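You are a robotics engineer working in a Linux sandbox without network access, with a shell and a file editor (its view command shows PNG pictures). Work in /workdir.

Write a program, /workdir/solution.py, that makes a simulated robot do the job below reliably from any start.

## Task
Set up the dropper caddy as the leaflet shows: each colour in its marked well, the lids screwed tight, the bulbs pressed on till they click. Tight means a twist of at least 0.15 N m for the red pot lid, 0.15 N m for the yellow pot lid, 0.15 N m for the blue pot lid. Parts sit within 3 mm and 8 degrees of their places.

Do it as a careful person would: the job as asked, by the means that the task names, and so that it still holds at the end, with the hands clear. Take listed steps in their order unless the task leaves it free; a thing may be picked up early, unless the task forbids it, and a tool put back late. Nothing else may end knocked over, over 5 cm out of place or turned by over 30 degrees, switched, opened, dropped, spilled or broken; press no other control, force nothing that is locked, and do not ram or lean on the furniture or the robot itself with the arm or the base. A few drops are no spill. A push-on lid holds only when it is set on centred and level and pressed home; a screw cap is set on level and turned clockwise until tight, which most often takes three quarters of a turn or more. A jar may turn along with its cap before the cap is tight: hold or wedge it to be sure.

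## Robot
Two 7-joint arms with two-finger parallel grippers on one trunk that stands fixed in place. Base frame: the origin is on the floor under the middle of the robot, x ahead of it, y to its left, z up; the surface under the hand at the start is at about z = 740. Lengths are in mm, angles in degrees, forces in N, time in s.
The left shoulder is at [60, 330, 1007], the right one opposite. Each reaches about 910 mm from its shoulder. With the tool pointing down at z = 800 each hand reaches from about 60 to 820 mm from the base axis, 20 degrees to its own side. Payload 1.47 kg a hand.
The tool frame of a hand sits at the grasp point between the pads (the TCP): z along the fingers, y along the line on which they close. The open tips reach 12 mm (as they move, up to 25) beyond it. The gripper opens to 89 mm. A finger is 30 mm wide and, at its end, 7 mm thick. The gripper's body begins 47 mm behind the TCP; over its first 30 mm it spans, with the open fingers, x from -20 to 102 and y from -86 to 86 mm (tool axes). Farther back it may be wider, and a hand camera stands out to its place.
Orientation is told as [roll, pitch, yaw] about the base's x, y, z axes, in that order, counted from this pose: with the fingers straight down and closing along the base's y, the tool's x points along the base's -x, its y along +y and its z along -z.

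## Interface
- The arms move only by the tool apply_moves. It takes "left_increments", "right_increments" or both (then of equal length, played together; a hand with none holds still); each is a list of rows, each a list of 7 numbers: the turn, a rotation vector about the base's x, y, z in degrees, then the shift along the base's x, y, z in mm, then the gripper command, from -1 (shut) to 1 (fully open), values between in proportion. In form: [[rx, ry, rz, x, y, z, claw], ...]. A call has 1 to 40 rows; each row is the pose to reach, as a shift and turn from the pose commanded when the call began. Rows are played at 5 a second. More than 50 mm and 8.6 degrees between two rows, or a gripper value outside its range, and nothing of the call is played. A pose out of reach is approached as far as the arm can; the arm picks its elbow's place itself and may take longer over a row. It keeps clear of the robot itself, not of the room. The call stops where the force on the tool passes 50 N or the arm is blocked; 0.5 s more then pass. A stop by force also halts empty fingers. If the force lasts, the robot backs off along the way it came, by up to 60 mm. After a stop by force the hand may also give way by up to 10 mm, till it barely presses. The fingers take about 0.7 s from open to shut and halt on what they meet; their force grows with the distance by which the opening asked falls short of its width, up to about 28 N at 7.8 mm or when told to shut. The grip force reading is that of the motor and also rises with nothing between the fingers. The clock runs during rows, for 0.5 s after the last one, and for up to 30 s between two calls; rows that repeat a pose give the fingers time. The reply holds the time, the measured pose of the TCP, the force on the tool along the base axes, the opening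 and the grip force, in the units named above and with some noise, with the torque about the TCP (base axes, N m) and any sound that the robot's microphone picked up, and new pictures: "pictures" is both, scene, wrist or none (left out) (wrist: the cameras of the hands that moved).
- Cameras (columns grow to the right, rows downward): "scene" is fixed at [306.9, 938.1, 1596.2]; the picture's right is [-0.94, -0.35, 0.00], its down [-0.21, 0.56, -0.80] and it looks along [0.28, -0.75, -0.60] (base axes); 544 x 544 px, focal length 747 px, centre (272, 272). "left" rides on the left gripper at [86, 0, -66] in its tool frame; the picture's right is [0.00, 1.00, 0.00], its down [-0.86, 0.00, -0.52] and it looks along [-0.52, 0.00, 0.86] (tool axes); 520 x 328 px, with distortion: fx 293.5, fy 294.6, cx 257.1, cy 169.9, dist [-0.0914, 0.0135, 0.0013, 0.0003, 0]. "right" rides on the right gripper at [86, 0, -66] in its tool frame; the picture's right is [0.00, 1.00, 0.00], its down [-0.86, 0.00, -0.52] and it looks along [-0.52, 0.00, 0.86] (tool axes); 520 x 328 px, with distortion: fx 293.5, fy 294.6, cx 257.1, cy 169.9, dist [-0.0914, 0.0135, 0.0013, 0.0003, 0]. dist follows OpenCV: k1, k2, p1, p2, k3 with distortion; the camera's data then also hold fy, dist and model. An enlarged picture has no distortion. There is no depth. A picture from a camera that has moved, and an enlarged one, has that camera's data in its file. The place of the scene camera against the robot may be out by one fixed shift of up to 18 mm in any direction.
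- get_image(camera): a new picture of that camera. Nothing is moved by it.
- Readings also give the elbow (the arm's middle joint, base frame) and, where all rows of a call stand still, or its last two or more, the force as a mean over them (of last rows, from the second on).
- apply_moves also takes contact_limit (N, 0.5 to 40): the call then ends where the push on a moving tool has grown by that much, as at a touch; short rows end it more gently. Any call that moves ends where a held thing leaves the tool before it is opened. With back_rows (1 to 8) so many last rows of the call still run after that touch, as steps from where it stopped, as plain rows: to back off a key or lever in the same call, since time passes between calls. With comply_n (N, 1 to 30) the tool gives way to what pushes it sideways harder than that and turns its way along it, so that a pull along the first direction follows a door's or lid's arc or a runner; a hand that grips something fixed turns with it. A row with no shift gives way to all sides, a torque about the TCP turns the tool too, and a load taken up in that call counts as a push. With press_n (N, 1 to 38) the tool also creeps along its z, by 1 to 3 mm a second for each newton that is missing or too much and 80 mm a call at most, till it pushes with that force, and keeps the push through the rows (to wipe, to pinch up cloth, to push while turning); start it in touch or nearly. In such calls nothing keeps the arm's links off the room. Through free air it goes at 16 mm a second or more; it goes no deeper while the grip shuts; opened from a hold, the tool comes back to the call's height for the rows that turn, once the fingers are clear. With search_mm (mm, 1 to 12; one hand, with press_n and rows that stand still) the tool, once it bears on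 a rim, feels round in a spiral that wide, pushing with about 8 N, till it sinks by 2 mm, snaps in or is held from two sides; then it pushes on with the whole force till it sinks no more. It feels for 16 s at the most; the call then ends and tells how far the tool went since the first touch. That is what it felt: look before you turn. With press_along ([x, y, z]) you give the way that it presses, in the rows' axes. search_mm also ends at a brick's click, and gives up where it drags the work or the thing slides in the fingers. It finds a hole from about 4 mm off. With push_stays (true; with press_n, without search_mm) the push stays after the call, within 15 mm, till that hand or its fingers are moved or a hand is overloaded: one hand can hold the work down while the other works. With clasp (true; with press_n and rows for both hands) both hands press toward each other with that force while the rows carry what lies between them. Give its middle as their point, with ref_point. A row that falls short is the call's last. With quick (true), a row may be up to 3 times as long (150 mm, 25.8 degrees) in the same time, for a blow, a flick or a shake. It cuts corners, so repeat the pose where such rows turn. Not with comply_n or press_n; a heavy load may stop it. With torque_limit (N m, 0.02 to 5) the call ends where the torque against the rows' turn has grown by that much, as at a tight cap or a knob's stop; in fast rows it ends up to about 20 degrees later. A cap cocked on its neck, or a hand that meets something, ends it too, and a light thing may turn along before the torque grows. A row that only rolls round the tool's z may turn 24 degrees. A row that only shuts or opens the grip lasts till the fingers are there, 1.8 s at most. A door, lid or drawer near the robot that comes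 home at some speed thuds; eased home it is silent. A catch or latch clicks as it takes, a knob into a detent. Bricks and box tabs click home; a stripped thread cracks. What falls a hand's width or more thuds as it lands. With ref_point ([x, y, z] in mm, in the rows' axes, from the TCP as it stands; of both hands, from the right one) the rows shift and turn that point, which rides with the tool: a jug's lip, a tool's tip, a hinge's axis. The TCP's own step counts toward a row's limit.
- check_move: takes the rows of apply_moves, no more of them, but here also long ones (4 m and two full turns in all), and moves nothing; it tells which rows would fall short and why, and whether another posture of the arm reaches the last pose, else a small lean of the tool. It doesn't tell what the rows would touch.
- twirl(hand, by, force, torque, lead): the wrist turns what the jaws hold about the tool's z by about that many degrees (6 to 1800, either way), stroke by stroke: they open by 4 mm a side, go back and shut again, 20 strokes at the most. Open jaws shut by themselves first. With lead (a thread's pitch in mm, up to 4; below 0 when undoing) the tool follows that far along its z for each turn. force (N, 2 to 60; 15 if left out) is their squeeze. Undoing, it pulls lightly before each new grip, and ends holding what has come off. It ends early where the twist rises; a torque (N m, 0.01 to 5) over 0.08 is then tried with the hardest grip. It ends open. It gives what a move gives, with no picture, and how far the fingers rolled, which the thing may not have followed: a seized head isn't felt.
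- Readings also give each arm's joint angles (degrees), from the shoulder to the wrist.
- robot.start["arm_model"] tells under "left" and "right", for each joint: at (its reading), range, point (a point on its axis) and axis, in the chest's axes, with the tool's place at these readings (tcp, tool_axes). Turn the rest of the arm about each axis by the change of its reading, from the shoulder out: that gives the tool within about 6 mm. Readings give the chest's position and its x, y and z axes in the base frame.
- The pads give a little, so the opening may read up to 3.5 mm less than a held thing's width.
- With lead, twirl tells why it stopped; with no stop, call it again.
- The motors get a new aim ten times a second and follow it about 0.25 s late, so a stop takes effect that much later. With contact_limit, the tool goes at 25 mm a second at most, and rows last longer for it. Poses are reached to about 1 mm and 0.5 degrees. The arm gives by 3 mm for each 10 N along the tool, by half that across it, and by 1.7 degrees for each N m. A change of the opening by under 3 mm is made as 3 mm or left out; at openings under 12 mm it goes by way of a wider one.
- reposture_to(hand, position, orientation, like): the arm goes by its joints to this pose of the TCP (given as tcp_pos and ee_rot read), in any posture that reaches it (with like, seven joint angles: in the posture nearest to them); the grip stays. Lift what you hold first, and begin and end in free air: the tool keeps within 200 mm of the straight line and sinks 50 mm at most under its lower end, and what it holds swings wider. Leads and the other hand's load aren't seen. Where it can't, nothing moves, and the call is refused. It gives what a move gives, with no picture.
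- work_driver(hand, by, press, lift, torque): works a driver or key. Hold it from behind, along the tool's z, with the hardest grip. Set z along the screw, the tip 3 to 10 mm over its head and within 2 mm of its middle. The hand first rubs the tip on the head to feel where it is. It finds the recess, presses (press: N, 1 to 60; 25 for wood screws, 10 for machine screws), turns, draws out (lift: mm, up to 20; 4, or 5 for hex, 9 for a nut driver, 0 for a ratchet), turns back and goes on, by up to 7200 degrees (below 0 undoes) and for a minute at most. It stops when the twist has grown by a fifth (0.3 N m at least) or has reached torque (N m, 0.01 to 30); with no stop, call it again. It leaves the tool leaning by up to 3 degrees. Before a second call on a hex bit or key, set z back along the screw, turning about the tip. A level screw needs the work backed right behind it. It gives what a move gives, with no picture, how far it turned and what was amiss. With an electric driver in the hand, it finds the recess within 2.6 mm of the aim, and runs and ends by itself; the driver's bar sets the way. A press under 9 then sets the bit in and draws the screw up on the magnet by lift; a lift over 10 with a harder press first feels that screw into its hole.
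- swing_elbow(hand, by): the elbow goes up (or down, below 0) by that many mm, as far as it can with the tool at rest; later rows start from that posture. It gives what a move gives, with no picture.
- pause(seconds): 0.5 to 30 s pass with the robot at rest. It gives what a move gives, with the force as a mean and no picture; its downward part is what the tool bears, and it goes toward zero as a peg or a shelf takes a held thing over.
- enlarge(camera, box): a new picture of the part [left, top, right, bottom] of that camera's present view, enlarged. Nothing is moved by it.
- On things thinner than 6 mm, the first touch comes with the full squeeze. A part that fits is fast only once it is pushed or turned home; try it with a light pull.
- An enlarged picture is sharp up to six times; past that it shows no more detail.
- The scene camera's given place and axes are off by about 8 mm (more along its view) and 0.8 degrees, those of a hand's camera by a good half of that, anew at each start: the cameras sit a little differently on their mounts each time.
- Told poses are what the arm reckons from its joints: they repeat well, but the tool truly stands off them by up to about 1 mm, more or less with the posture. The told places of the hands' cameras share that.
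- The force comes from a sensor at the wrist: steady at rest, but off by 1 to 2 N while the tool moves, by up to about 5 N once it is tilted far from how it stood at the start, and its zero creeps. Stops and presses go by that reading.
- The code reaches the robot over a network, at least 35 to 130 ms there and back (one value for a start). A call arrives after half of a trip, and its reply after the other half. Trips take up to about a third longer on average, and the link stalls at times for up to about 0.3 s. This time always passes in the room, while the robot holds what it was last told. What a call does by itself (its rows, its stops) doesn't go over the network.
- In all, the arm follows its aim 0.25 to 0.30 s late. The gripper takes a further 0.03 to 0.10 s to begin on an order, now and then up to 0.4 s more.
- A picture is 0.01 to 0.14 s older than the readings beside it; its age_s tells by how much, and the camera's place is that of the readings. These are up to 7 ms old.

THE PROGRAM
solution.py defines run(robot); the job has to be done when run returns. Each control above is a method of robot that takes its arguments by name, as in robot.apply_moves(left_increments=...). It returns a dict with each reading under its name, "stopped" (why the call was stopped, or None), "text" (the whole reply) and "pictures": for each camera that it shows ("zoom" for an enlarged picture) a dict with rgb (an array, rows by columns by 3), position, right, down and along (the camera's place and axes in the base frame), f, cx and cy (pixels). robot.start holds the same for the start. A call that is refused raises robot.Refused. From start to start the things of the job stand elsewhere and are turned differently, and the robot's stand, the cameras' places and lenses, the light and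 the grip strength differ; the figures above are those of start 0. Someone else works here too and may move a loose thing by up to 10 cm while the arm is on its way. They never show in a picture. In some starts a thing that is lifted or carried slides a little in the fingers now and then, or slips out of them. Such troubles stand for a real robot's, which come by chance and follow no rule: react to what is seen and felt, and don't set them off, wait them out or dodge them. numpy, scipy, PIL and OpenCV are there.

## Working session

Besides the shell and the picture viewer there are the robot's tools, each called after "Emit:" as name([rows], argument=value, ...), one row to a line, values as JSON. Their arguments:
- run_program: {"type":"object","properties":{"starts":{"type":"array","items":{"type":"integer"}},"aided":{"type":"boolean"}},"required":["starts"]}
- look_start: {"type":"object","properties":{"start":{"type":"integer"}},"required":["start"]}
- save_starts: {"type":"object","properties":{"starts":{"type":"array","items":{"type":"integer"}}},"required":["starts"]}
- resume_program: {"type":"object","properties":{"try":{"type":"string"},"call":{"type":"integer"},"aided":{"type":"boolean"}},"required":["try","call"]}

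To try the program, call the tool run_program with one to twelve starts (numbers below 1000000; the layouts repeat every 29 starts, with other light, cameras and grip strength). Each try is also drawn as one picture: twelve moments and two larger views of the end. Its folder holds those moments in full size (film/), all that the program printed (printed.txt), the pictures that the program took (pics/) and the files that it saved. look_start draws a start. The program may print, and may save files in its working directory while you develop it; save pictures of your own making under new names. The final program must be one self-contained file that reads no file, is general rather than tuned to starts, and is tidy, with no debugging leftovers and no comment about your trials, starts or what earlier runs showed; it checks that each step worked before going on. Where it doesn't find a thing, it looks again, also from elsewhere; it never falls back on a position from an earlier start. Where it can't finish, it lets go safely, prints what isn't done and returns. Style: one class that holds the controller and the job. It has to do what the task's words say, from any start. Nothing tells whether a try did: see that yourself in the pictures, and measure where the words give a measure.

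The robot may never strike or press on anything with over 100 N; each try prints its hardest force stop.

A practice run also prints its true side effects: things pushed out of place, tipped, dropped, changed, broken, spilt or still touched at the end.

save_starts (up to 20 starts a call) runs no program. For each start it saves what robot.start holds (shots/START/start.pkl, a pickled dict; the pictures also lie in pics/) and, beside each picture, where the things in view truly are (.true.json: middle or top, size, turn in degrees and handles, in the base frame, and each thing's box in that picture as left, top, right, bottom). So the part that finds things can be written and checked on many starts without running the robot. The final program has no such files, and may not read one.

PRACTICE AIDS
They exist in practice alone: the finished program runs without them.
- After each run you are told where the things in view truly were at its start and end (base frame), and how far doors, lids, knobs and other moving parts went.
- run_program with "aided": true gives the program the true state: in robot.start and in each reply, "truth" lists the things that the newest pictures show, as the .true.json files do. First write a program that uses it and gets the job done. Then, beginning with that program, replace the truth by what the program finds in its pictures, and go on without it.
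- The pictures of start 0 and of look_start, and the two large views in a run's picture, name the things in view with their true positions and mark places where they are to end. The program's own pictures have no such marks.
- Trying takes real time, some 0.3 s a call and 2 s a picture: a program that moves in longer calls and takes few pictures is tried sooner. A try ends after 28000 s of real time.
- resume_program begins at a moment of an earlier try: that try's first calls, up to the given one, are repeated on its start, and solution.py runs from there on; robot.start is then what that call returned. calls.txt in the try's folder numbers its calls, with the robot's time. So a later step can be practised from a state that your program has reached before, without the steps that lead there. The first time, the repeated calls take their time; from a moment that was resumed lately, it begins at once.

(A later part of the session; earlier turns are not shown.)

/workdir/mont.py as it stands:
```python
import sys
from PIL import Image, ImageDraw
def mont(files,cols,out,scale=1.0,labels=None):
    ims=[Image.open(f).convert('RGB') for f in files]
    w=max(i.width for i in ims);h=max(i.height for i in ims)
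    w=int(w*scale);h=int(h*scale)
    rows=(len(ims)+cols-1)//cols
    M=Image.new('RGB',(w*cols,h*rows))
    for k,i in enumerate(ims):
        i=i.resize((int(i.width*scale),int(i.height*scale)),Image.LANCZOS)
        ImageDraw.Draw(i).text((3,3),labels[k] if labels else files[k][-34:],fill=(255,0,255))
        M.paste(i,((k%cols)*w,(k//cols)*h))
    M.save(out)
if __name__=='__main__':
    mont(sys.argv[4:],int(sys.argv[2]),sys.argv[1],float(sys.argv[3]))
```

View /workdir/v/a.png

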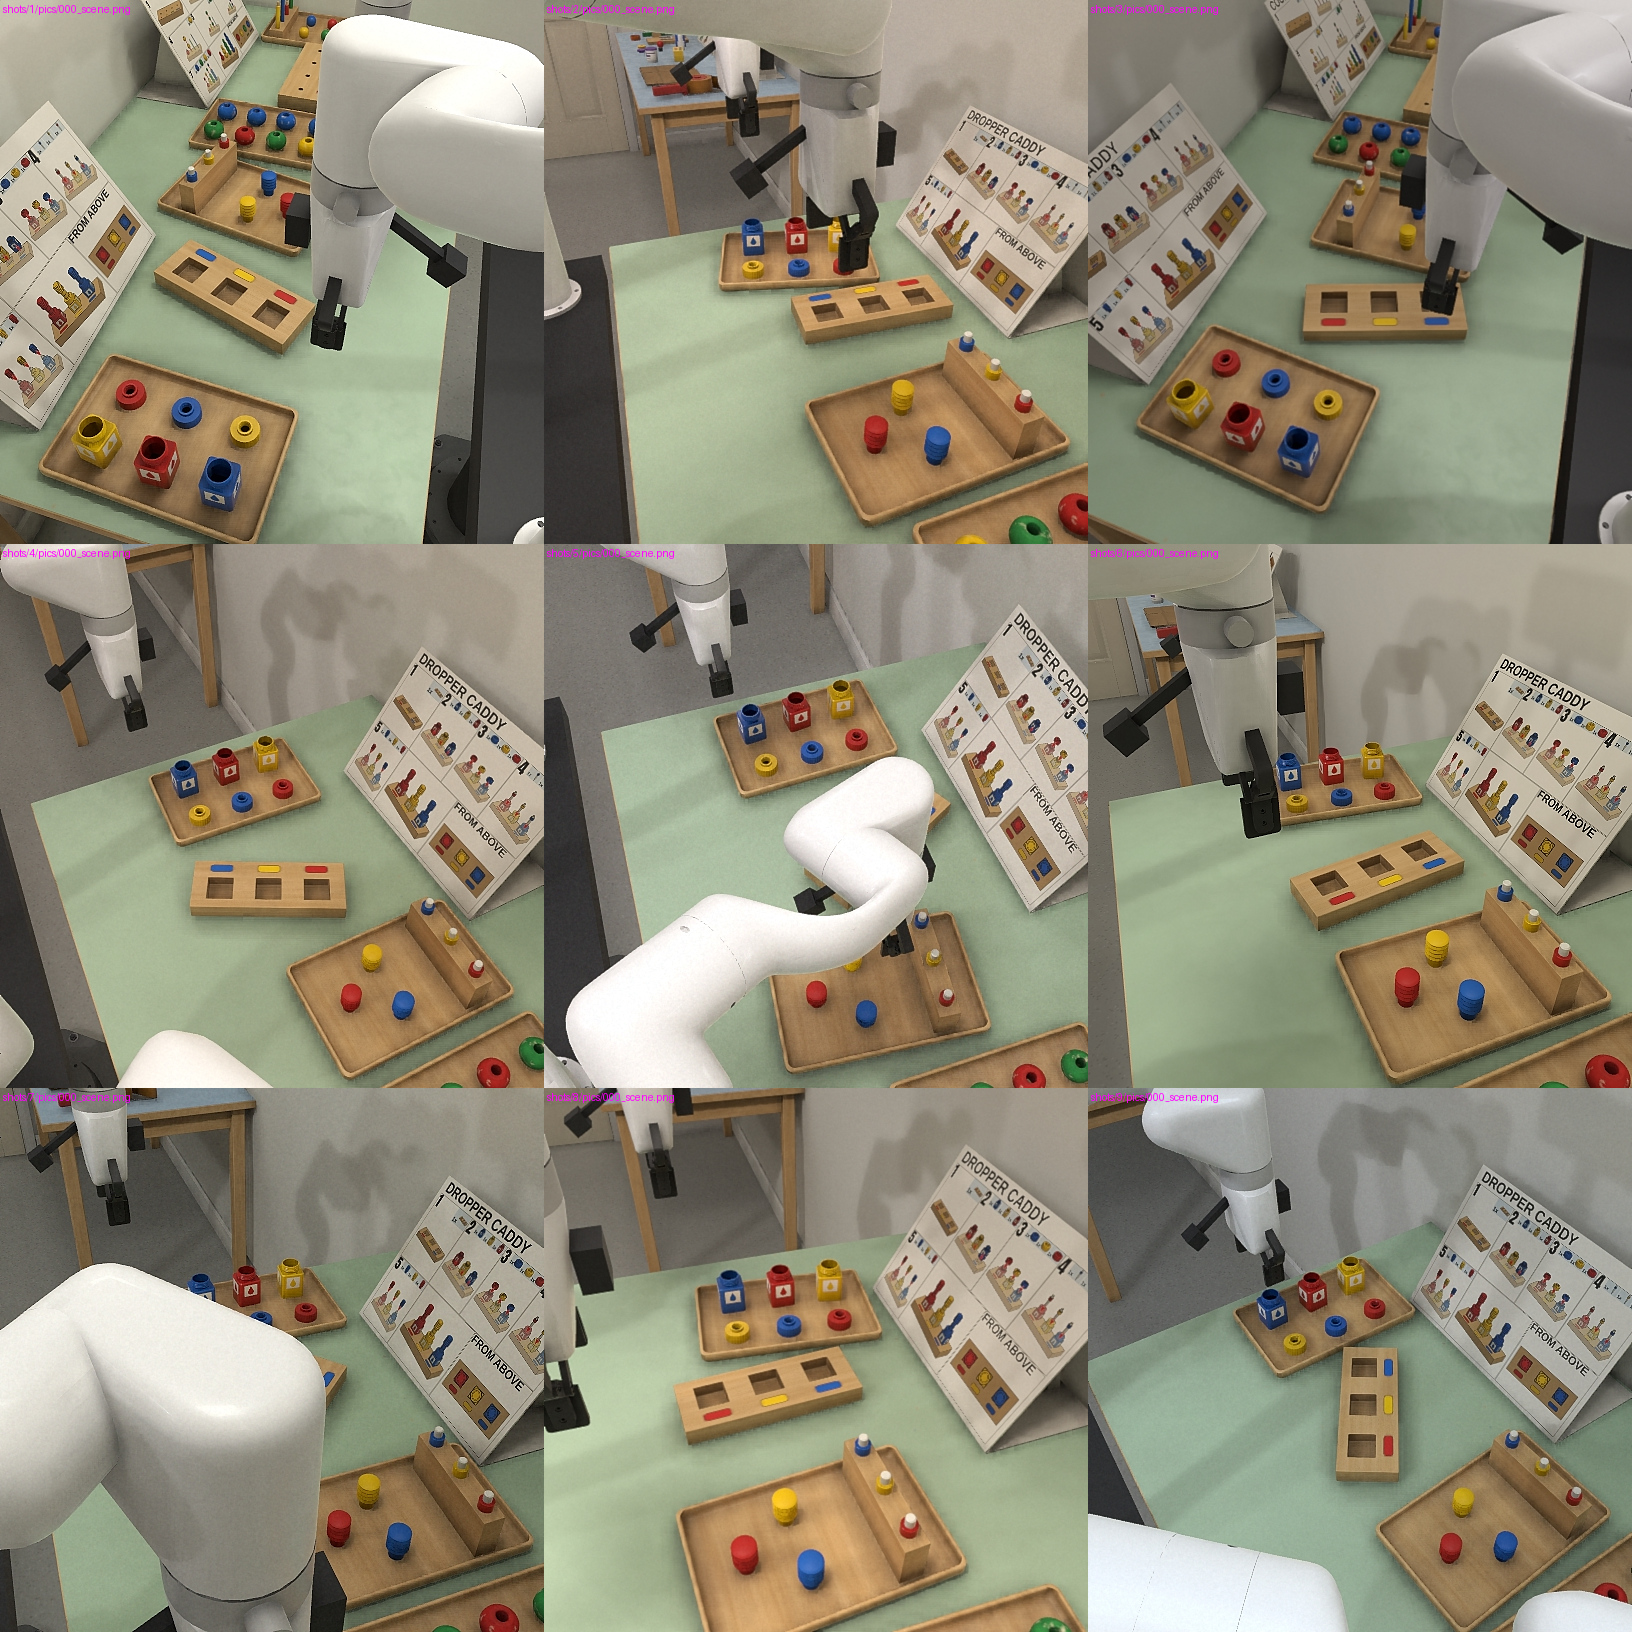

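View /workdir/v/b.png

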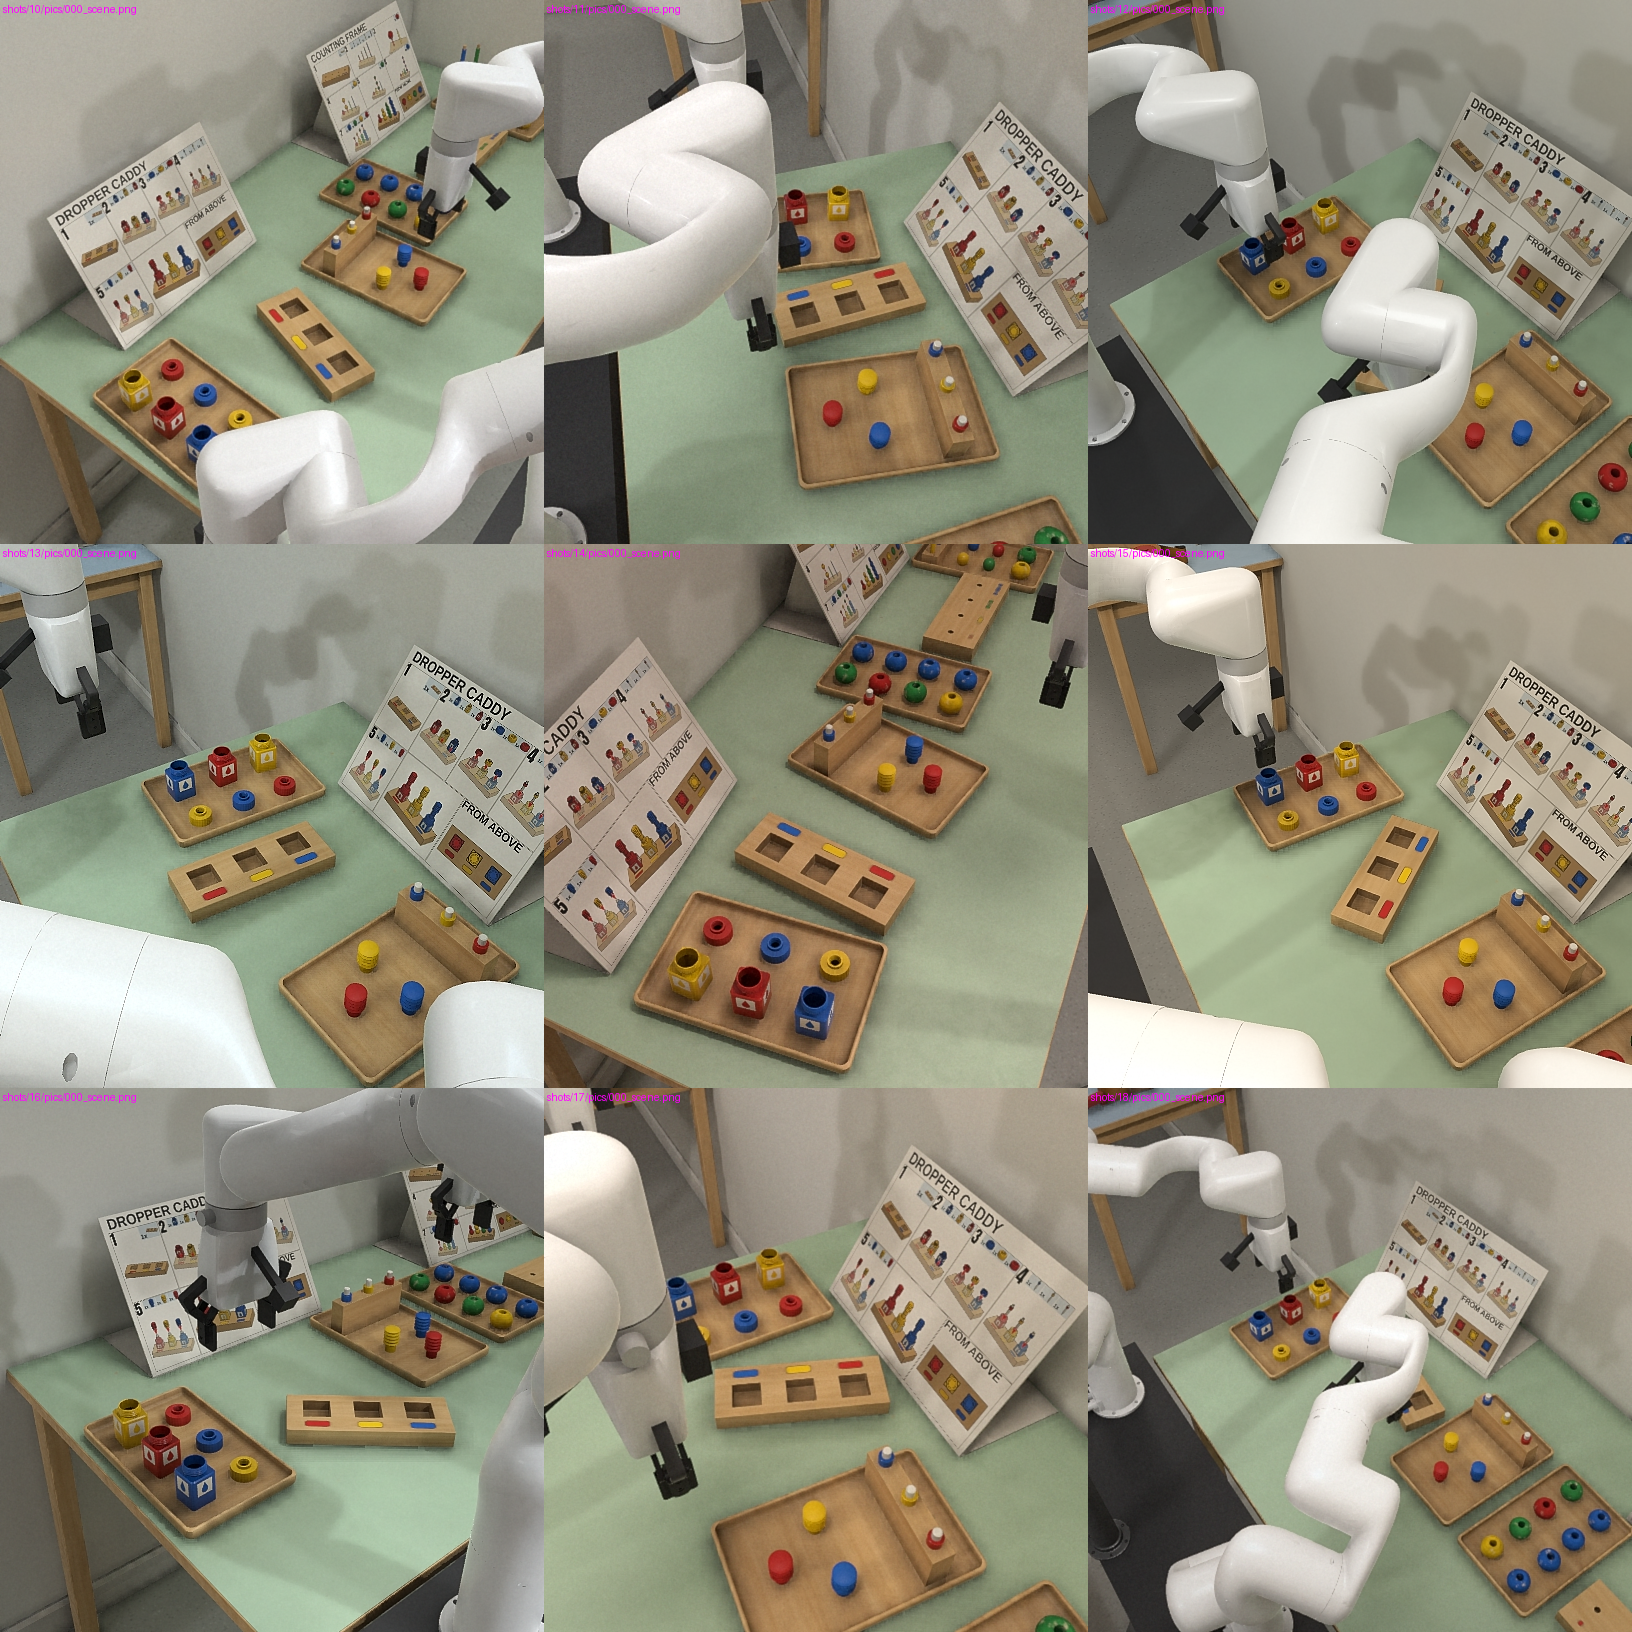

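```bash
cd /workdir; python3 mont.py v/a.png 3 1 shots/{1,2,3,4,5,6}/pics/000_left.png shots/{1,2,3,4,5,6}/pics/000_right.png; cat > tab2.py <<'EOF'
import json,sys,pickle,glob
import numpy as np
for s in sorted(int(p.split('/')[-1]) for p in glob.glob('shots/*')):
    th={}
    for c in ('scene','left','right'):
        for t in json.load(open(f'shots/{s}/pics/000_{c}.true.json'))['things']:
            th[t['name']]=t
    st=pickle.load(open(f'shots/{s}/start.pkl','rb'))
    def f(n):
        t=th.get(n)
        return '-' if t is None else f"{t['centre'][0]:.0f},{t['centre'][1]:.0f}"+(f"/{t['yaw']:.0f}" if 'pot' in n and 'lid' not in n else '')
    print(s, *[' '.join(f(c+' '+k) for c in ('red','yellow','blue'))+' |' for k in ('dye pot','pot lid','dropper stem','dropper bulb')], st['left_tcp_pos'],st['left_ee_rot'],st['right_tcp_pos'],st['right_ee_rot'], set(t['foot_top_z'][0] for t in th.values()))
EOF
python3 tab2.py
```

```text
0 613,311/-71 700,335/-81 526,288/-72 | 723,249 549,203 636,226 | 761,-300 761,-238 761,-176 | 585,-238 650,-193 650,-283 | [427.4, 178.0, 1055.2] [-0.1, -0.1, 0.0] [444.5, -232.6, 1097.1] [0.0, 0.0, 0.1] {745.0, 740.0, 749.0}
1 582,356/-88 672,353/-98 492,360/-89 | 669,265 489,272 579,268 | 718,-289 729,-228 740,-167 | 555,-197 627,-164 612,-253 | [389.4, 249.2, 1048.7] [0.0, 0.1, -0.1] [429.5, -172.2, 1014.2] [0.0, 0.0, 0.0] {745.0, 740.0, 749.0}
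2 553,344/-101 640,321/-111 466,368/-102 | 616,236 443,283 530,259 | 665,-239 663,-177 661,-115 | 487,-183 551,-136 554,-226 | [444.3, 294.3, 1049.5] [0.2, 0.0, 0.1] [444.6, -128.6, 1049.1] [0.0, 0.0, 0.0] {745.0, 740.0, 749.0}
3 614,377/-90 704,371/-100 524,383/-91 | 698,283 518,295 608,289 | 617,-174 616,-112 615,-50 | 440,-116 504,-70 506,-160 | [381.0, 262.7, 1080.3] [0.0, 0.1, 0.0] [383.4, -79.8, 1067.9] [0.0, 0.0, 0.1] {745.0, 740.0, 749.0}
4 618,234/-88 708,230/-98 528,237/-89 | 704,142 525,149 614,146 | 764,-387 764,-325 764,-263 | 588,-325 653,-280 653,-370 | [432.7, 162.8, 1049.0] [0.0, -0.1, 0.2] [323.2, -632.0, 1084.9] [0.0, 0.0, 0.0] {745.0, 740.0, 749.0}
5 599,247/-84 689,250/-94 509,243/-85 | 692,162 513,155 603,159 | 635,-383 641,-321 647,-259 | 466,-304 535,-266 526,-355 | [444.7, 128.9, 1049.8] [0.0, 0.0, 0.0] [551.4, -306.2, 990.6] [0.0, -0.1, -0.1] {745.0, 740.0, 749.0}
6 672,297/-93 761,286/-103 583,307/-94 | 751,198 572,220 661,209 | 736,-342 738,-280 740,-218 | 562,-274 629,-231 626,-321 | [484.8, 224.8, 999.8] [0.0, -0.1, 0.1] [403.9, -225.7, 1064.6] [0.0, 0.0, 0.0] {745.0, 740.0, 749.0}
7 656,314/-87 746,312/-97 566,315/-88 | 745,224 565,227 655,226 | 764,-337 764,-275 764,-213 | 588,-275 653,-230 653,-320 | [411.7, 211.7, 1042.7] [0.0, 0.0, 0.1] [350.7, -605.5, 1090.9] [0.1, -0.1, 0.0] {745.0, 740.0, 749.0}
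8 668,377/-91 758,369/-101 579,385/-92 | 750,281 571,297 660,289 | 677,-177 673,-115 668,-53 | 497,-129 558,-79 565,-169 | [492.1, 332.5, 1035.2] [0.0, -0.1, 0.0] [377.7, -105.6, 1074.4] [0.0, 0.0, -0.1] {745.0, 740.0, 749.0}
9 628,348/-86 718,348/-96 538,348/-87 | 718,260 538,260 628,260 | 702,-285 698,-223 694,-161 | 522,-235 584,-186 590,-276 | [481.5, 232.2, 1002.8] [0.0, -0.1, 0.1] [372.7, -579.9, 1072.3] [-0.1, 0.0, 0.1] {745.0, 740.0, 749.0}
10 691,411/-90 781,404/-100 602,417/-91 | 775,316 595,329 685,323 | 701,-235 699,-173 697,-111 | 523,-179 587,-132 589,-222 | [308.5, 644.2, 1000.1] [0.0, 0.0, 0.0] [457.5, -68.6, 1036.5] [0.0, 0.0, 0.1] {745.0, 740.0, 749.0}
11 563,193/-95 652,180/-105 474,207/-96 | 639,93 461,120 550,106 | 671,-341 679,-279 687,-218 | 504,-256 575,-220 563,-309 | [446.7, 121.8, 1031.2] [-0.1, 0.0, 0.1] [414.8, -205.8, 1038.5] [0.0, -0.2, 0.2] {745.0, 740.0, 749.0}
12 553,443/-86 643,444/-96 463,443/-87 | 643,356 463,355 553,355 | 712,-186 712,-124 712,-62 | 536,-124 601,-79 601,-169 | [388.6, 251.8, 1049.0] [0.0, 0.0, 0.1] [380.5, -94.2, 1062.7] [0.0, 0.0, 0.0] {745.0, 740.0, 749.0}
13 669,432/-88 759,428/-98 579,435/-89 | 755,340 575,347 665,344 | 753,-178 748,-117 742,-55 | 572,-133 633,-82 641,-172 | [378.6, 266.9, 1096.7] [0.2, 0.0, 0.0] [406.9, -530.5, 1064.0] [0.0, -0.1, -0.1] {745.0, 740.0, 749.0}
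14 664,259/-80 753,268/-90 574,249/-81 | 763,181 584,161 673,171 | 740,-335 752,-274 765,-213 | 580,-238 653,-207 635,-296 | [356.4, 599.4, 1029.0] [0.0, 0.0, 0.0] [419.1, -196.9, 1065.6] [0.0, 0.0, 0.0] {745.0, 740.0, 749.0}
15 615,417/-87 705,416/-97 525,418/-88 | 704,328 524,330 614,329 | 760,-211 758,-149 756,-87 | 582,-155 645,-107 648,-197 | [456.8, 273.6, 1019.5] [0.0, 0.0, 0.0] [395.2, -549.0, 1095.8] [0.0, 0.0, 0.0] {745.0, 740.0, 749.0}
16 568,473/-86 658,473/-96 478,472/-87 | 658,385 478,384 568,385 | 705,-170 705,-108 704,-46 | 529,-109 594,-63 594,-153 | [468.5, 397.4, 1007.6] [-0.1, 0.0, 0.1] [459.8, -51.2, 1045.2] [0.0, 0.0, 0.0] {745.0, 740.0, 749.0}
17 672,388/-85 762,389/-95 582,387/-86 | 763,301 583,299 673,300 | 709,-220 713,-158 716,-96 | 537,-148 605,-106 599,-196 | [494.6, 373.7, 1060.6] [0.0, -0.1, 0.1] [451.9, -100.1, 1040.7] [0.0, -0.1, 0.1] {745.0, 740.0, 749.0}
18 524,306/-83 614,311/-93 434,302/-84 | 618,223 438,214 528,218 | 714,-337 714,-275 714,-213 | 538,-275 603,-230 603,-320 | [426.8, 179.0, 1056.5] [0.0, 0.0, 0.0] [408.3, -217.4, 1076.9] [0.0, 0.0, 0.0] {745.0, 740.0, 749.0}
19 599,300/-91 689,292/-101 510,307/-92 | 682,205 502,220 592,212 | 652,-311 660,-249 667,-187 | 485,-228 555,-191 544,-280 | [436.6, 154.3, 992.6] [0.0, 0.0, 0.1] [446.0, -672.9, 1012.0] [0.0, 0.0, 0.0] {745.0, 740.0, 749.0}
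```

View /workdir/v/a.png

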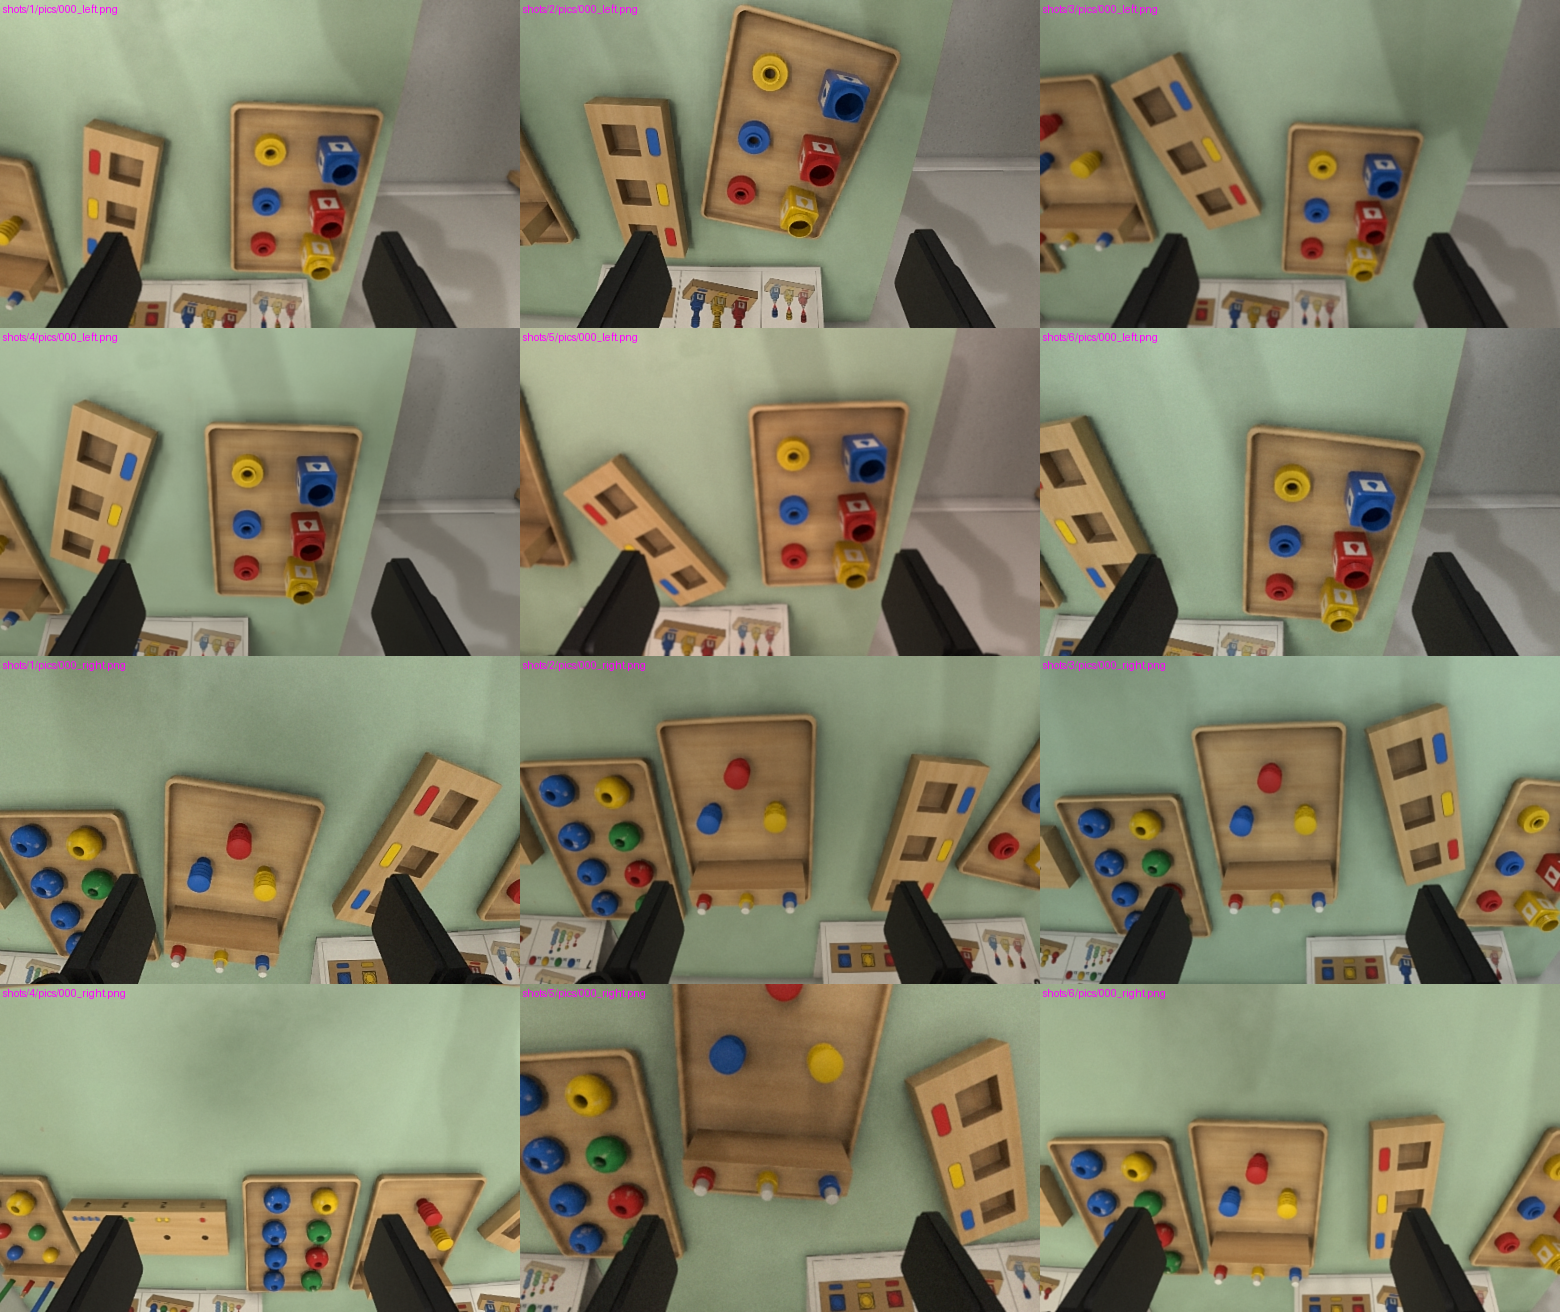

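```bash
cd /workdir; cat > solution.py <<'EOF'
def run(robot):
    for box in ([370,100,480,210],[440,130,544,240],[335,170,445,280],[375,210,485,320],[434,260,544,370],[400,150,490,240]):
        r = robot.enlarge(camera='scene', box=box)
        print(r['text'], {k:v for k,v in r['pictures']['zoom'].items() if k!='rgb'}, r.keys())
    r = robot.enlarge(camera='left', box=[200,100,360,260])
    print(r['text'], {k:v for k,v in r['pictures']['zoom'].items() if k!='rgb'}, r['pictures']['zoom']['rgb'].shape)
    r = robot.enlarge(camera='left', box=[0,0,520,328])
    print(r['text'], {k:v for k,v in r['pictures']['zoom'].items() if k!='rgb'}, r['pictures']['zoom']['rgb'].shape)
    r = robot.get_image(camera='left')
    print(r['text'], {k:v for k,v in r['pictures']['left'].items() if k!='rgb'}, r.keys())
    print([m for m in dir(robot) if not m.startswith('_')])
EOF
```

```text
(no output)
```

Emit:
run_program(starts=[13])

```text
start 13: the program ran to its end; ended at 1 s after 9 calls; force stops 0; side effects: none; picture: runs/003_start13/film.png
truly, at the start (base frame, mm): dropper caddy base middle [586.0, 175.0, 756.0], turned -3.0 degrees; red dye pot middle [669.0, 432.0, 779.0], turned -88.0 degrees; red dropper stem middle [753.0, -178.0, 796.0], turned -85.0 degrees; yellow dye pot middle [759.0, 428.0, 779.0], turned -98.0 degrees; yellow dropper stem middle [748.0, -117.0, 796.0], turned -85.0 degrees; blue dye pot middle [579.0, 435.0, 779.0], turned -89.0 degrees; blue dropper stem middle [742.0, -55.0, 796.0], turned -85.0 degrees; red pot lid middle [755.0, 340.0, 756.0], turned -92.0 degrees; red dropper bulb middle [572.0, -133.0, 769.0], turned -85.0 degrees; yellow pot lid middle [575.0, 347.0, 756.0], turned -92.0 degrees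; yellow dropper bulb middle [633.0, -82.0, 769.0], turned -85.0 degrees; blue pot lid middle [665.0, 344.0, 756.0], turned -92.0 degrees; blue dropper bulb middle [641.0, -172.0, 769.0], turned -85.0 degrees; blue dough bead middle [564.0, -396.0, 762.0], turned -129.0 degrees; counting frame base middle [633.0, -630.0, 758.0], turned -90.0 degrees; blue dough bead middle [643.0, -398.0, 762.0], turned 12.0 degrees
truly, at the end (base frame, mm): dropper caddy base middle [586.0, 175.0, 756.0], turned -3.0 degrees; red dye pot middle [669.0, 432.0, 779.0], turned -88.0 degrees; red dropper stem middle [753.0, -178.0, 796.0], turned -85.0 degrees; yellow dye pot middle [759.0, 428.0, 779.0], turned -98.0 degrees; yellow dropper stem middle [748.0, -117.0, 796.0], turned -85.0 degrees; blue dye pot middle [579.0, 435.0, 779.0], turned -89.0 degrees; blue dropper stem middle [742.0, -55.0, 796.0], turned -85.0 degrees; red pot lid middle [755.0, 340.0, 756.0], turned -92.0 degrees; red dropper bulb middle [572.0, -133.0, 769.0], turned -85.0 degrees; yellow pot lid middle [575.0, 347.0, 756.0], turned -92.0 degrees; yellow dropper bulb middle [633.0, -82.0, 769.0], turned -85.0 degrees; blue pot lid middle [665.0, 344.0, 756.0], turned -92.0 degrees; blue dropper bulb middle [641.0, -172.0, 769.0], turned -85.0 degrees; blue dough bead middle [564.0, -396.0, 762.0], turned -129.0 degrees; counting frame base middle [633.0, -630.0, 758.0], turned -90.0 degrees; blue dough bead middle [643.0, -398.0, 762.0], turned 12.0 degrees
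ictures'])
4.95 times; it has an f, cx and cy of its own {'position': array([ 172.3, -558.9, 1627.2]), 'right': array([ 0.8557, -0.5174,  0.    ]), 'down': array([-0.344 , -0.5688, -0.7471]), 'along': array([ 0.3866,  0.6393, -0.6647]), 'f': 3456.9, 'cx': -311.6, 'cy': 504.4, 'age_s': 0.037} dict_keys(['stopped', 'text', '4.95 times; it has an f, cx and cy of its own', 'pictures'])
4.95 times; it has an f, cx and cy of its own {'position': array([ 172.3, -558.9, 1627.2]), 'right': array([ 0.8557, -0.5174,  0.    ]), 'down': array([-0.344 , -0.5688, -0.7471]), 'along': array([ 0.3866,  0.6393, -0.6647]), 'f': 3456.9, 'cx': -509.4, 'cy': 306.6, 'age_s': 0.08} dict_keys(['stopped', 'text', '4.95 times; it has an f, cx and cy of its own', 'pictures'])
4.95 times; it has an f, cx and cy of its own {'position': array([ 172.3, -558.9, 1627.2]), 'right': array([ 0.8557, -0.5174,  0.    ]), 'down': array([-0.344 , -0.5688, -0.7471]), 'along': array([ 0.3866,  0.6393, -0.6647]), 'f': 3456.9, 'cx': -801.2, 'cy': 59.3, 'age_s': 0.047} dict_keys(['stopped', 'text', '4.95 times; it has an f, cx and cy of its own', 'pictures'])
6.04 times; it has an f, cx and cy of its own {'position': array([ 172.3, -558.9, 1627.2]), 'right': array([ 0.8557, -0.5174,  0.    ]), 'down': array([-0.344 , -0.5688, -0.7471]), 'along': array([ 0.3866,  0.6393, -0.6647]), 'f': 4225.1, 'cx': -773.7, 'cy': 737.4, 'age_s': 0.073} dict_keys(['stopped', 'text', '6.04 times; it has an f, cx and cy of its own', 'pictures'])
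2.02 times; it has an f, cx and cy of its own {'position': array([ 291.3,  266. , 1163.2]), 'right': array([8.0e-04, 1.0e+00, 4.2e-03]), 'down': array([ 0.8561, -0.0028,  0.5168]), 'along': array([ 0.5168,  0.0031, -0.8561]), 'f': 592.0, 'cx': 212.4, 'cy': 142.9, 'age_s': 0.047} (327, 520, 3)
0.90 times; it has an f, cx and cy of its own {'position': array([ 291.3,  266. , 1163.2]), 'right': array([7.0e-04, 1.0e+00, 4.2e-03]), 'down': array([ 0.8561, -0.0028,  0.5168]), 'along': array([ 0.5168,  0.0031, -0.8561]), 'f': 263.4, 'cx': 256.9, 'cy': 170.7, 'age_s': 0.047} (327, 520, 3)
taken {'position': array([ 291.3,  266. , 1163.2]), 'right': array([7.0e-04, 1.0e+00, 4.1e-03]), 'down': array([ 0.8561, -0.0028,  0.5168]), 'along': array([ 0.5168,  0.0031, -0.8561]), 'f': 293.5, 'cx': 257.1, 'cy': 169.9, 'fy': 294.6, 'dist': array([-0.0914,  0.0135,  0.0013,  0.0003,  0.    ]), 'model': 'radial', 'age_s': 0.037} dict_keys(['stopped', 'text', 'taken', 'pictures'])
['Refused', 'start']
```

Emit:
look_start(start=13)

```text
t: 0.0
left_tcp_pos: [378.6, 266.9, 1096.7]
left_ee_rot: [0.2, 0.0, 0.0]
left_force: [0.0, 0.0, 0.0]
left_ft_torque: [0.0, 0.0, 0.0]
left_gripper_width: 88.8
left_grasp_force: 0.0
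left_joint angles: [63.4, -39.0, -34.8, 121.9, -21.2, 91.8, -145.6]
left_elbow: [19.1, 478.0, 1262.1]
right_tcp_pos: [406.9, -530.5, 1064.0]
right_ee_rot: [0.0, -0.1, -0.1]
right_force: [0.0, 0.0, 0.0]
right_ft_torque: [0.0, 0.0, 0.0]
right_gripper_width: 88.8
right_grasp_force: 0.1
right_joint angles: [-66.3, -18.2, 30.8, 116.7, 9.4, 79.2, 141.5]
right_elbow: [64.9, -274.0, 1299.2]
chest position: [0.1, 0.0, 1006.8]
chest axes: [[1.0, 0.0, 0.0], [0.0, 1.0, 0.0], [0.0, 0.0, 1.0]]
pictures: runs/004_start13/pics/000_scene.png, runs/004_start13/pics/000_right.png, runs/004_start13/pics/000_left.png
```

```bash
cd /workdir; python3 mont.py v/a.png 3 1 runs/003_start13/pics/00{1,2,3,4,5,6}_zoom.png  runs/003_start13/pics/00{7,8}_zoom.png runs/004_start13/pics/000_scene.png
```

```text
(no output)
```

View /workdir/v/a.png

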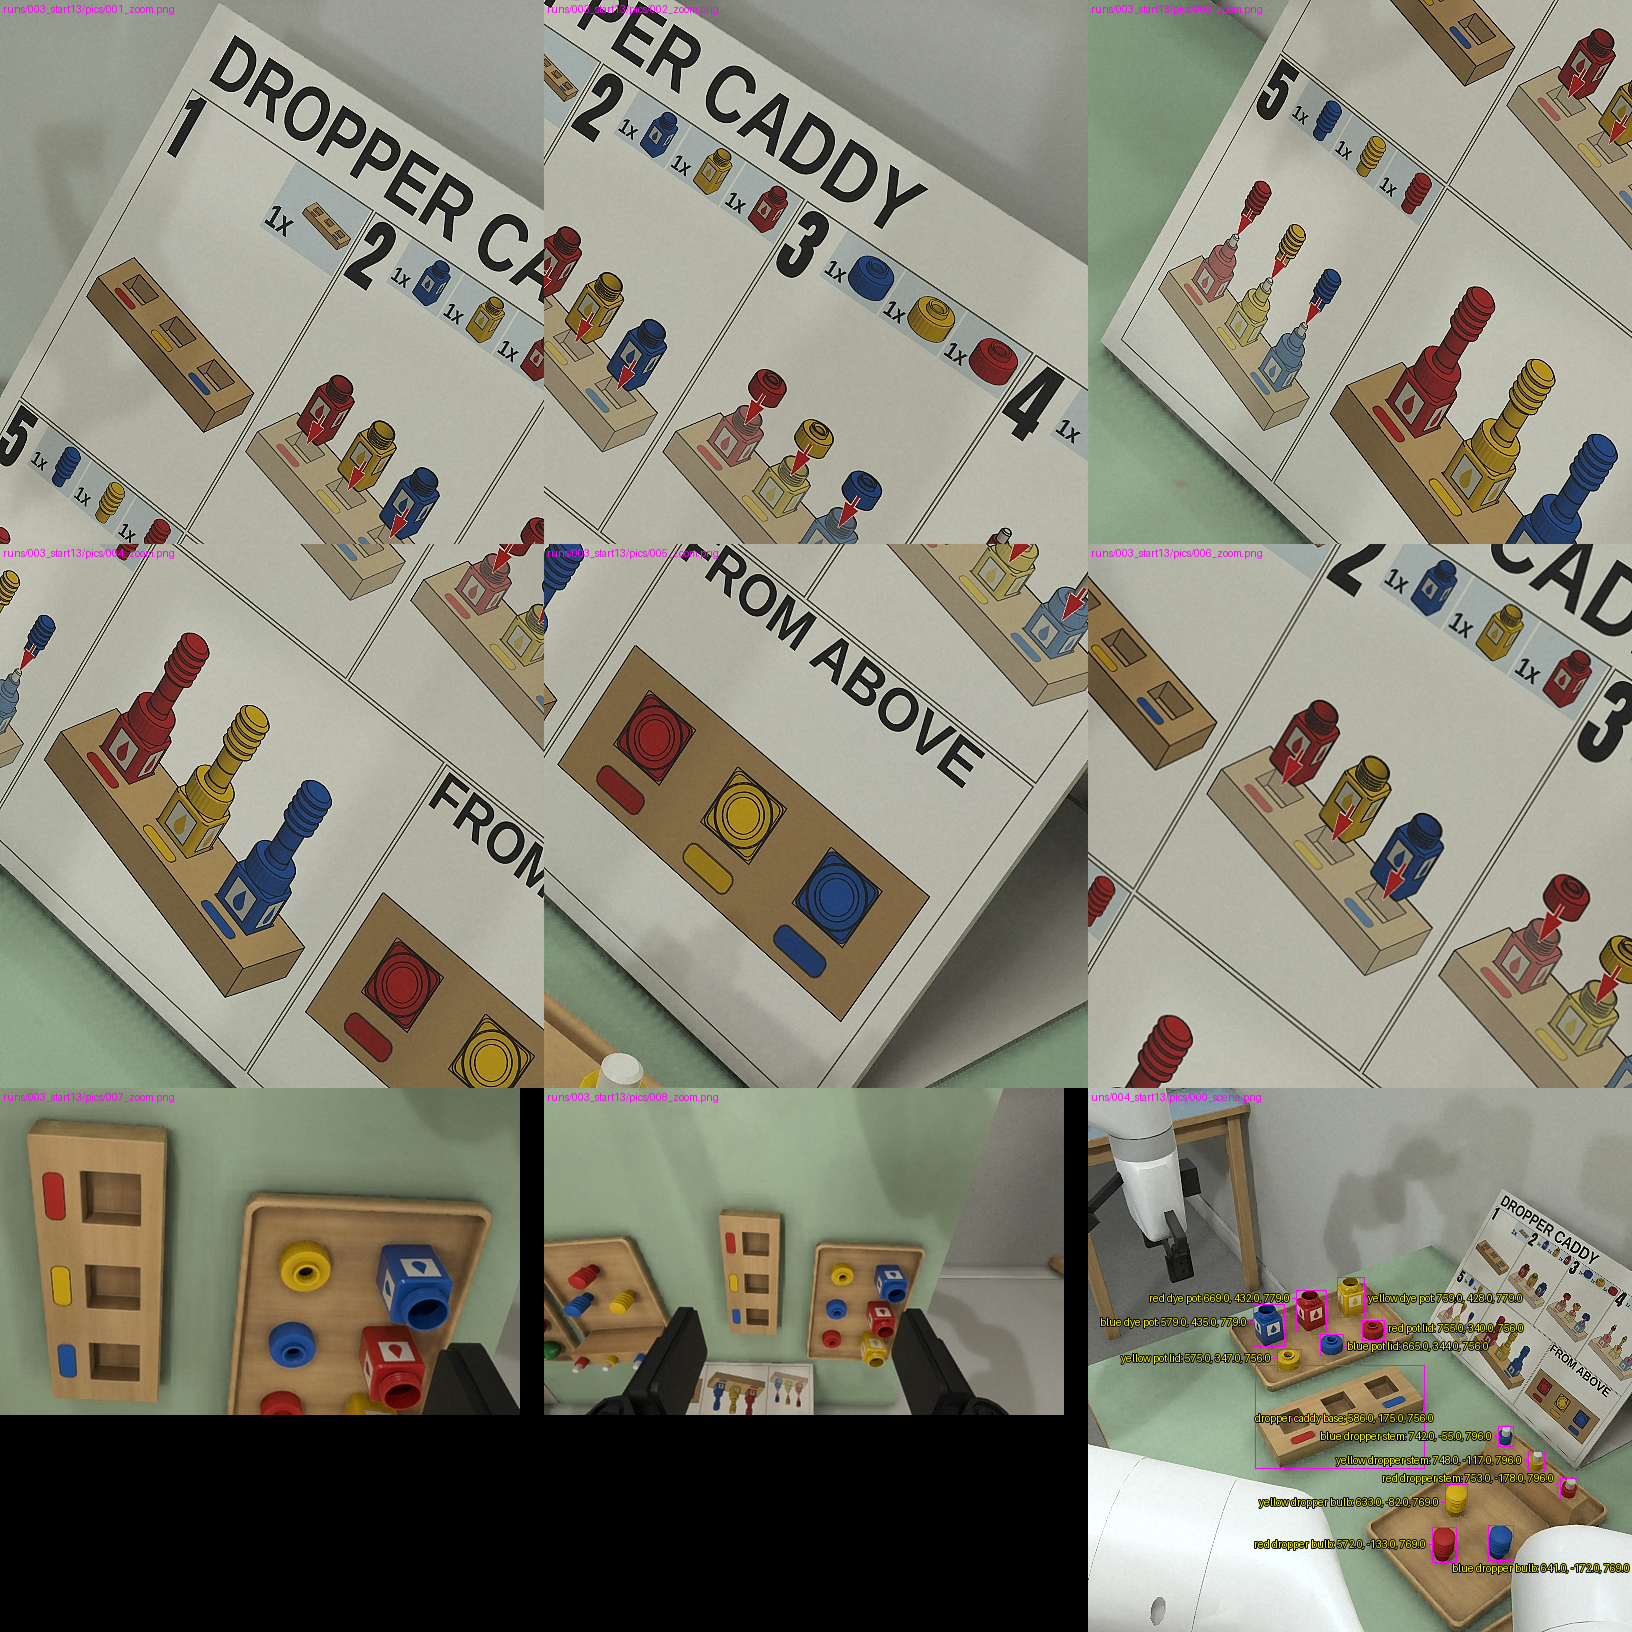

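```bash
cd /workdir; cat > lib0.py <<'EOF'
import numpy as np, pickle, time
from scipy.spatial.transform import Rotation as Rot
R0=np.diag([-1.,1.,-1.])
def Rz(a): return Rot.from_euler('z',a,degrees=True).as_matrix()
def Ry(a): return Rot.from_euler('y',a,degrees=True).as_matrix()
def tool(head,tilt=0):
    "head: azimuth of the camera side; tilt>0 leans the fingers toward the camera side"
    return Rz(head)@Ry(-tilt)@np.diag([1.,-1.,-1.])
class B:
    def __init__(s,robot):
        s.r=robot; s.st=dict(robot.start); s.log=[]
        s.cmd={h:s.pose(h) for h in('left','right')}
        s.claw={h:s.st[h+'_gripper_width']/44.5-1 for h in('left','right')}
        s.truth={t['name']:t for t in robot.start.get('truth',[])}
    def pose(s,h):
        return np.array(s.st[h+'_tcp_pos'],float), Rot.from_euler('xyz',s.st[h+'_ee_rot'],degrees=True).as_matrix()@R0
    def upd(s,r):
        s.st.update(r)
        for t in r.get('truth',[]): s.truth[t['name']]=t
        return r
    def show(s,h,tag=''):
        st=s.st
        print(tag,'t',st['t'],st[h+'_tcp_pos'],st[h+'_ee_rot'],'F',st[h+'_force'],'T',st[h+'_ft_torque'],'w',st[h+'_gripper_width'],st[h+'_grasp_force'],'j',st[h+'_joint angles'],'stop',st['stopped'])
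    def move(s,h,p=None,R=None,w=None,v=40,a=8,hold=0,turn=None,nmin=1,**kw):
        p0,Rc=s.cmd[h]
        p=p0 if p is None else np.array(p,float); R=Rc if R is None else R
        if w is not None: s.claw[h]=float(np.clip(w/44.5-1,-1,1))
        rv=Rot.from_matrix(R@Rc.T).as_rotvec(degrees=True) if turn is None else np.array(turn,float)
        if turn is not None: R=Rot.from_rotvec(rv,degrees=True).as_matrix()@Rc
        n=max(nmin,int(np.ceil(max(np.linalg.norm(p-p0)/v,np.linalg.norm(rv)/a))))
        rows=[[*(rv*k/n),*((p-p0)*k/n),s.claw[h]] for k in range(1,n+1)]
        rows+=[rows[-1]]*hold
        rows=[[float(x) for x in r] for r in rows]
        r=s.upd(s.r.apply_moves(**{h+'_increments':rows},**kw))
        s.cmd[h]=(p,R)
        if r['stopped'] or 'press_n' in kw: s.cmd[h]=s.pose(h)
        return r
    def snap(s,h,tag,box=None):
        r=s.r.get_image(camera=h) if box is None else s.r.enlarge(camera=h,box=[int(b) for b in box])
        pic=list(r['pictures'].values())[0]
        for t in r.get('truth',[]): s.truth[t['name']]=t
        s.log.append(dict(tag=tag,hand=h,pic=pic,pose=s.pose(h) if h!='scene' else None,truth=dict(s.truth),w=s.st.get(h+'_gripper_width')))
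        return pic
    def zoom(s,h,tag,pt,half):
        p,R=s.pose(h); c=p+R@[86,0,-66]; d=np.array(pt)-c
        al=R@[-.5178,0,.8555]; dn=R@[-.8555,0,-.5178]; rt=R@[0,1,0]
        z=d@al; u=257+293.5*d@rt/z; v=170+294*d@dn/z; k=half*294/z
        return s.snap(h,tag,[max(0,u-k*1.58),max(0,v-k),min(520,u+k*1.58),min(328,v+k)])
    def look(s,h,pt,head,tilt,dist):
        R=tool(head,tilt); p=np.array(pt,float)-dist*(R@[-.5178,0,.8555])-R@[86,0,-66]
        s.move(h,p,R,hold=2); s.show(h,'look')
    def save(s): pickle.dump(s.log,open('log.pkl','wb'))
    def unwind(s,h):
        j=s.st[h+'_joint angles'][6]
        ax=np.array(s.r.start['arm_model'][h]['axis'][6])
        s.move(h,turn=-j*ax*0.95); s.show(h,'unwind')
EOF
cat > e1.py <<'EOF'
def run(robot):
    b=B(robot); T=b.truth
    b.unwind('left'); print(b.st['text'])
    b.unwind('right')
    b.move('right',[380,-450,1050]); b.show('right')
    c=np.array(T['dropper caddy base']['centre']); c[2]=772
    for head,tilt,d in ((0,25,260),(-60,10,260),(60,0,260),(-110,0,260)):
        b.look('left',c,head,tilt,d); b.snap('left','base',[0,0,520,328])
    b.move('left',b.cmd['left'][0]+[0,0,60])
    for nm,hf in (('blue dye pot',50),('yellow pot lid',35)):
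        c=np.array(T[nm]['centre'])
        for head,tilt,d in ((0,30,230),(90,0,230),(-70,-25,230)):
            b.look('left',c,head,tilt,d); b.zoom('left',nm,c,hf)
    b.snap('left','plain')
    b.move('left',[380,450,1050],tool(0,0))
    for nm,hf,dz in (('red dropper bulb',35,0),('yellow dropper stem',30,30)):
        c=np.array(T[nm]['centre'])+[0,0,dz]
        for head,tilt,d in ((0,30,230),(90,0,230),(110,-25,230)):
            b.look('right',c,head,tilt,d); b.zoom('right',nm,c,hf)
    print(robot.check_move(right_increments=[[0,0,0,400,0,0,1]])['text'])
    b.save()
EOF
cat lib0.py e1.py > solution.py
```

```text
(no output)
```

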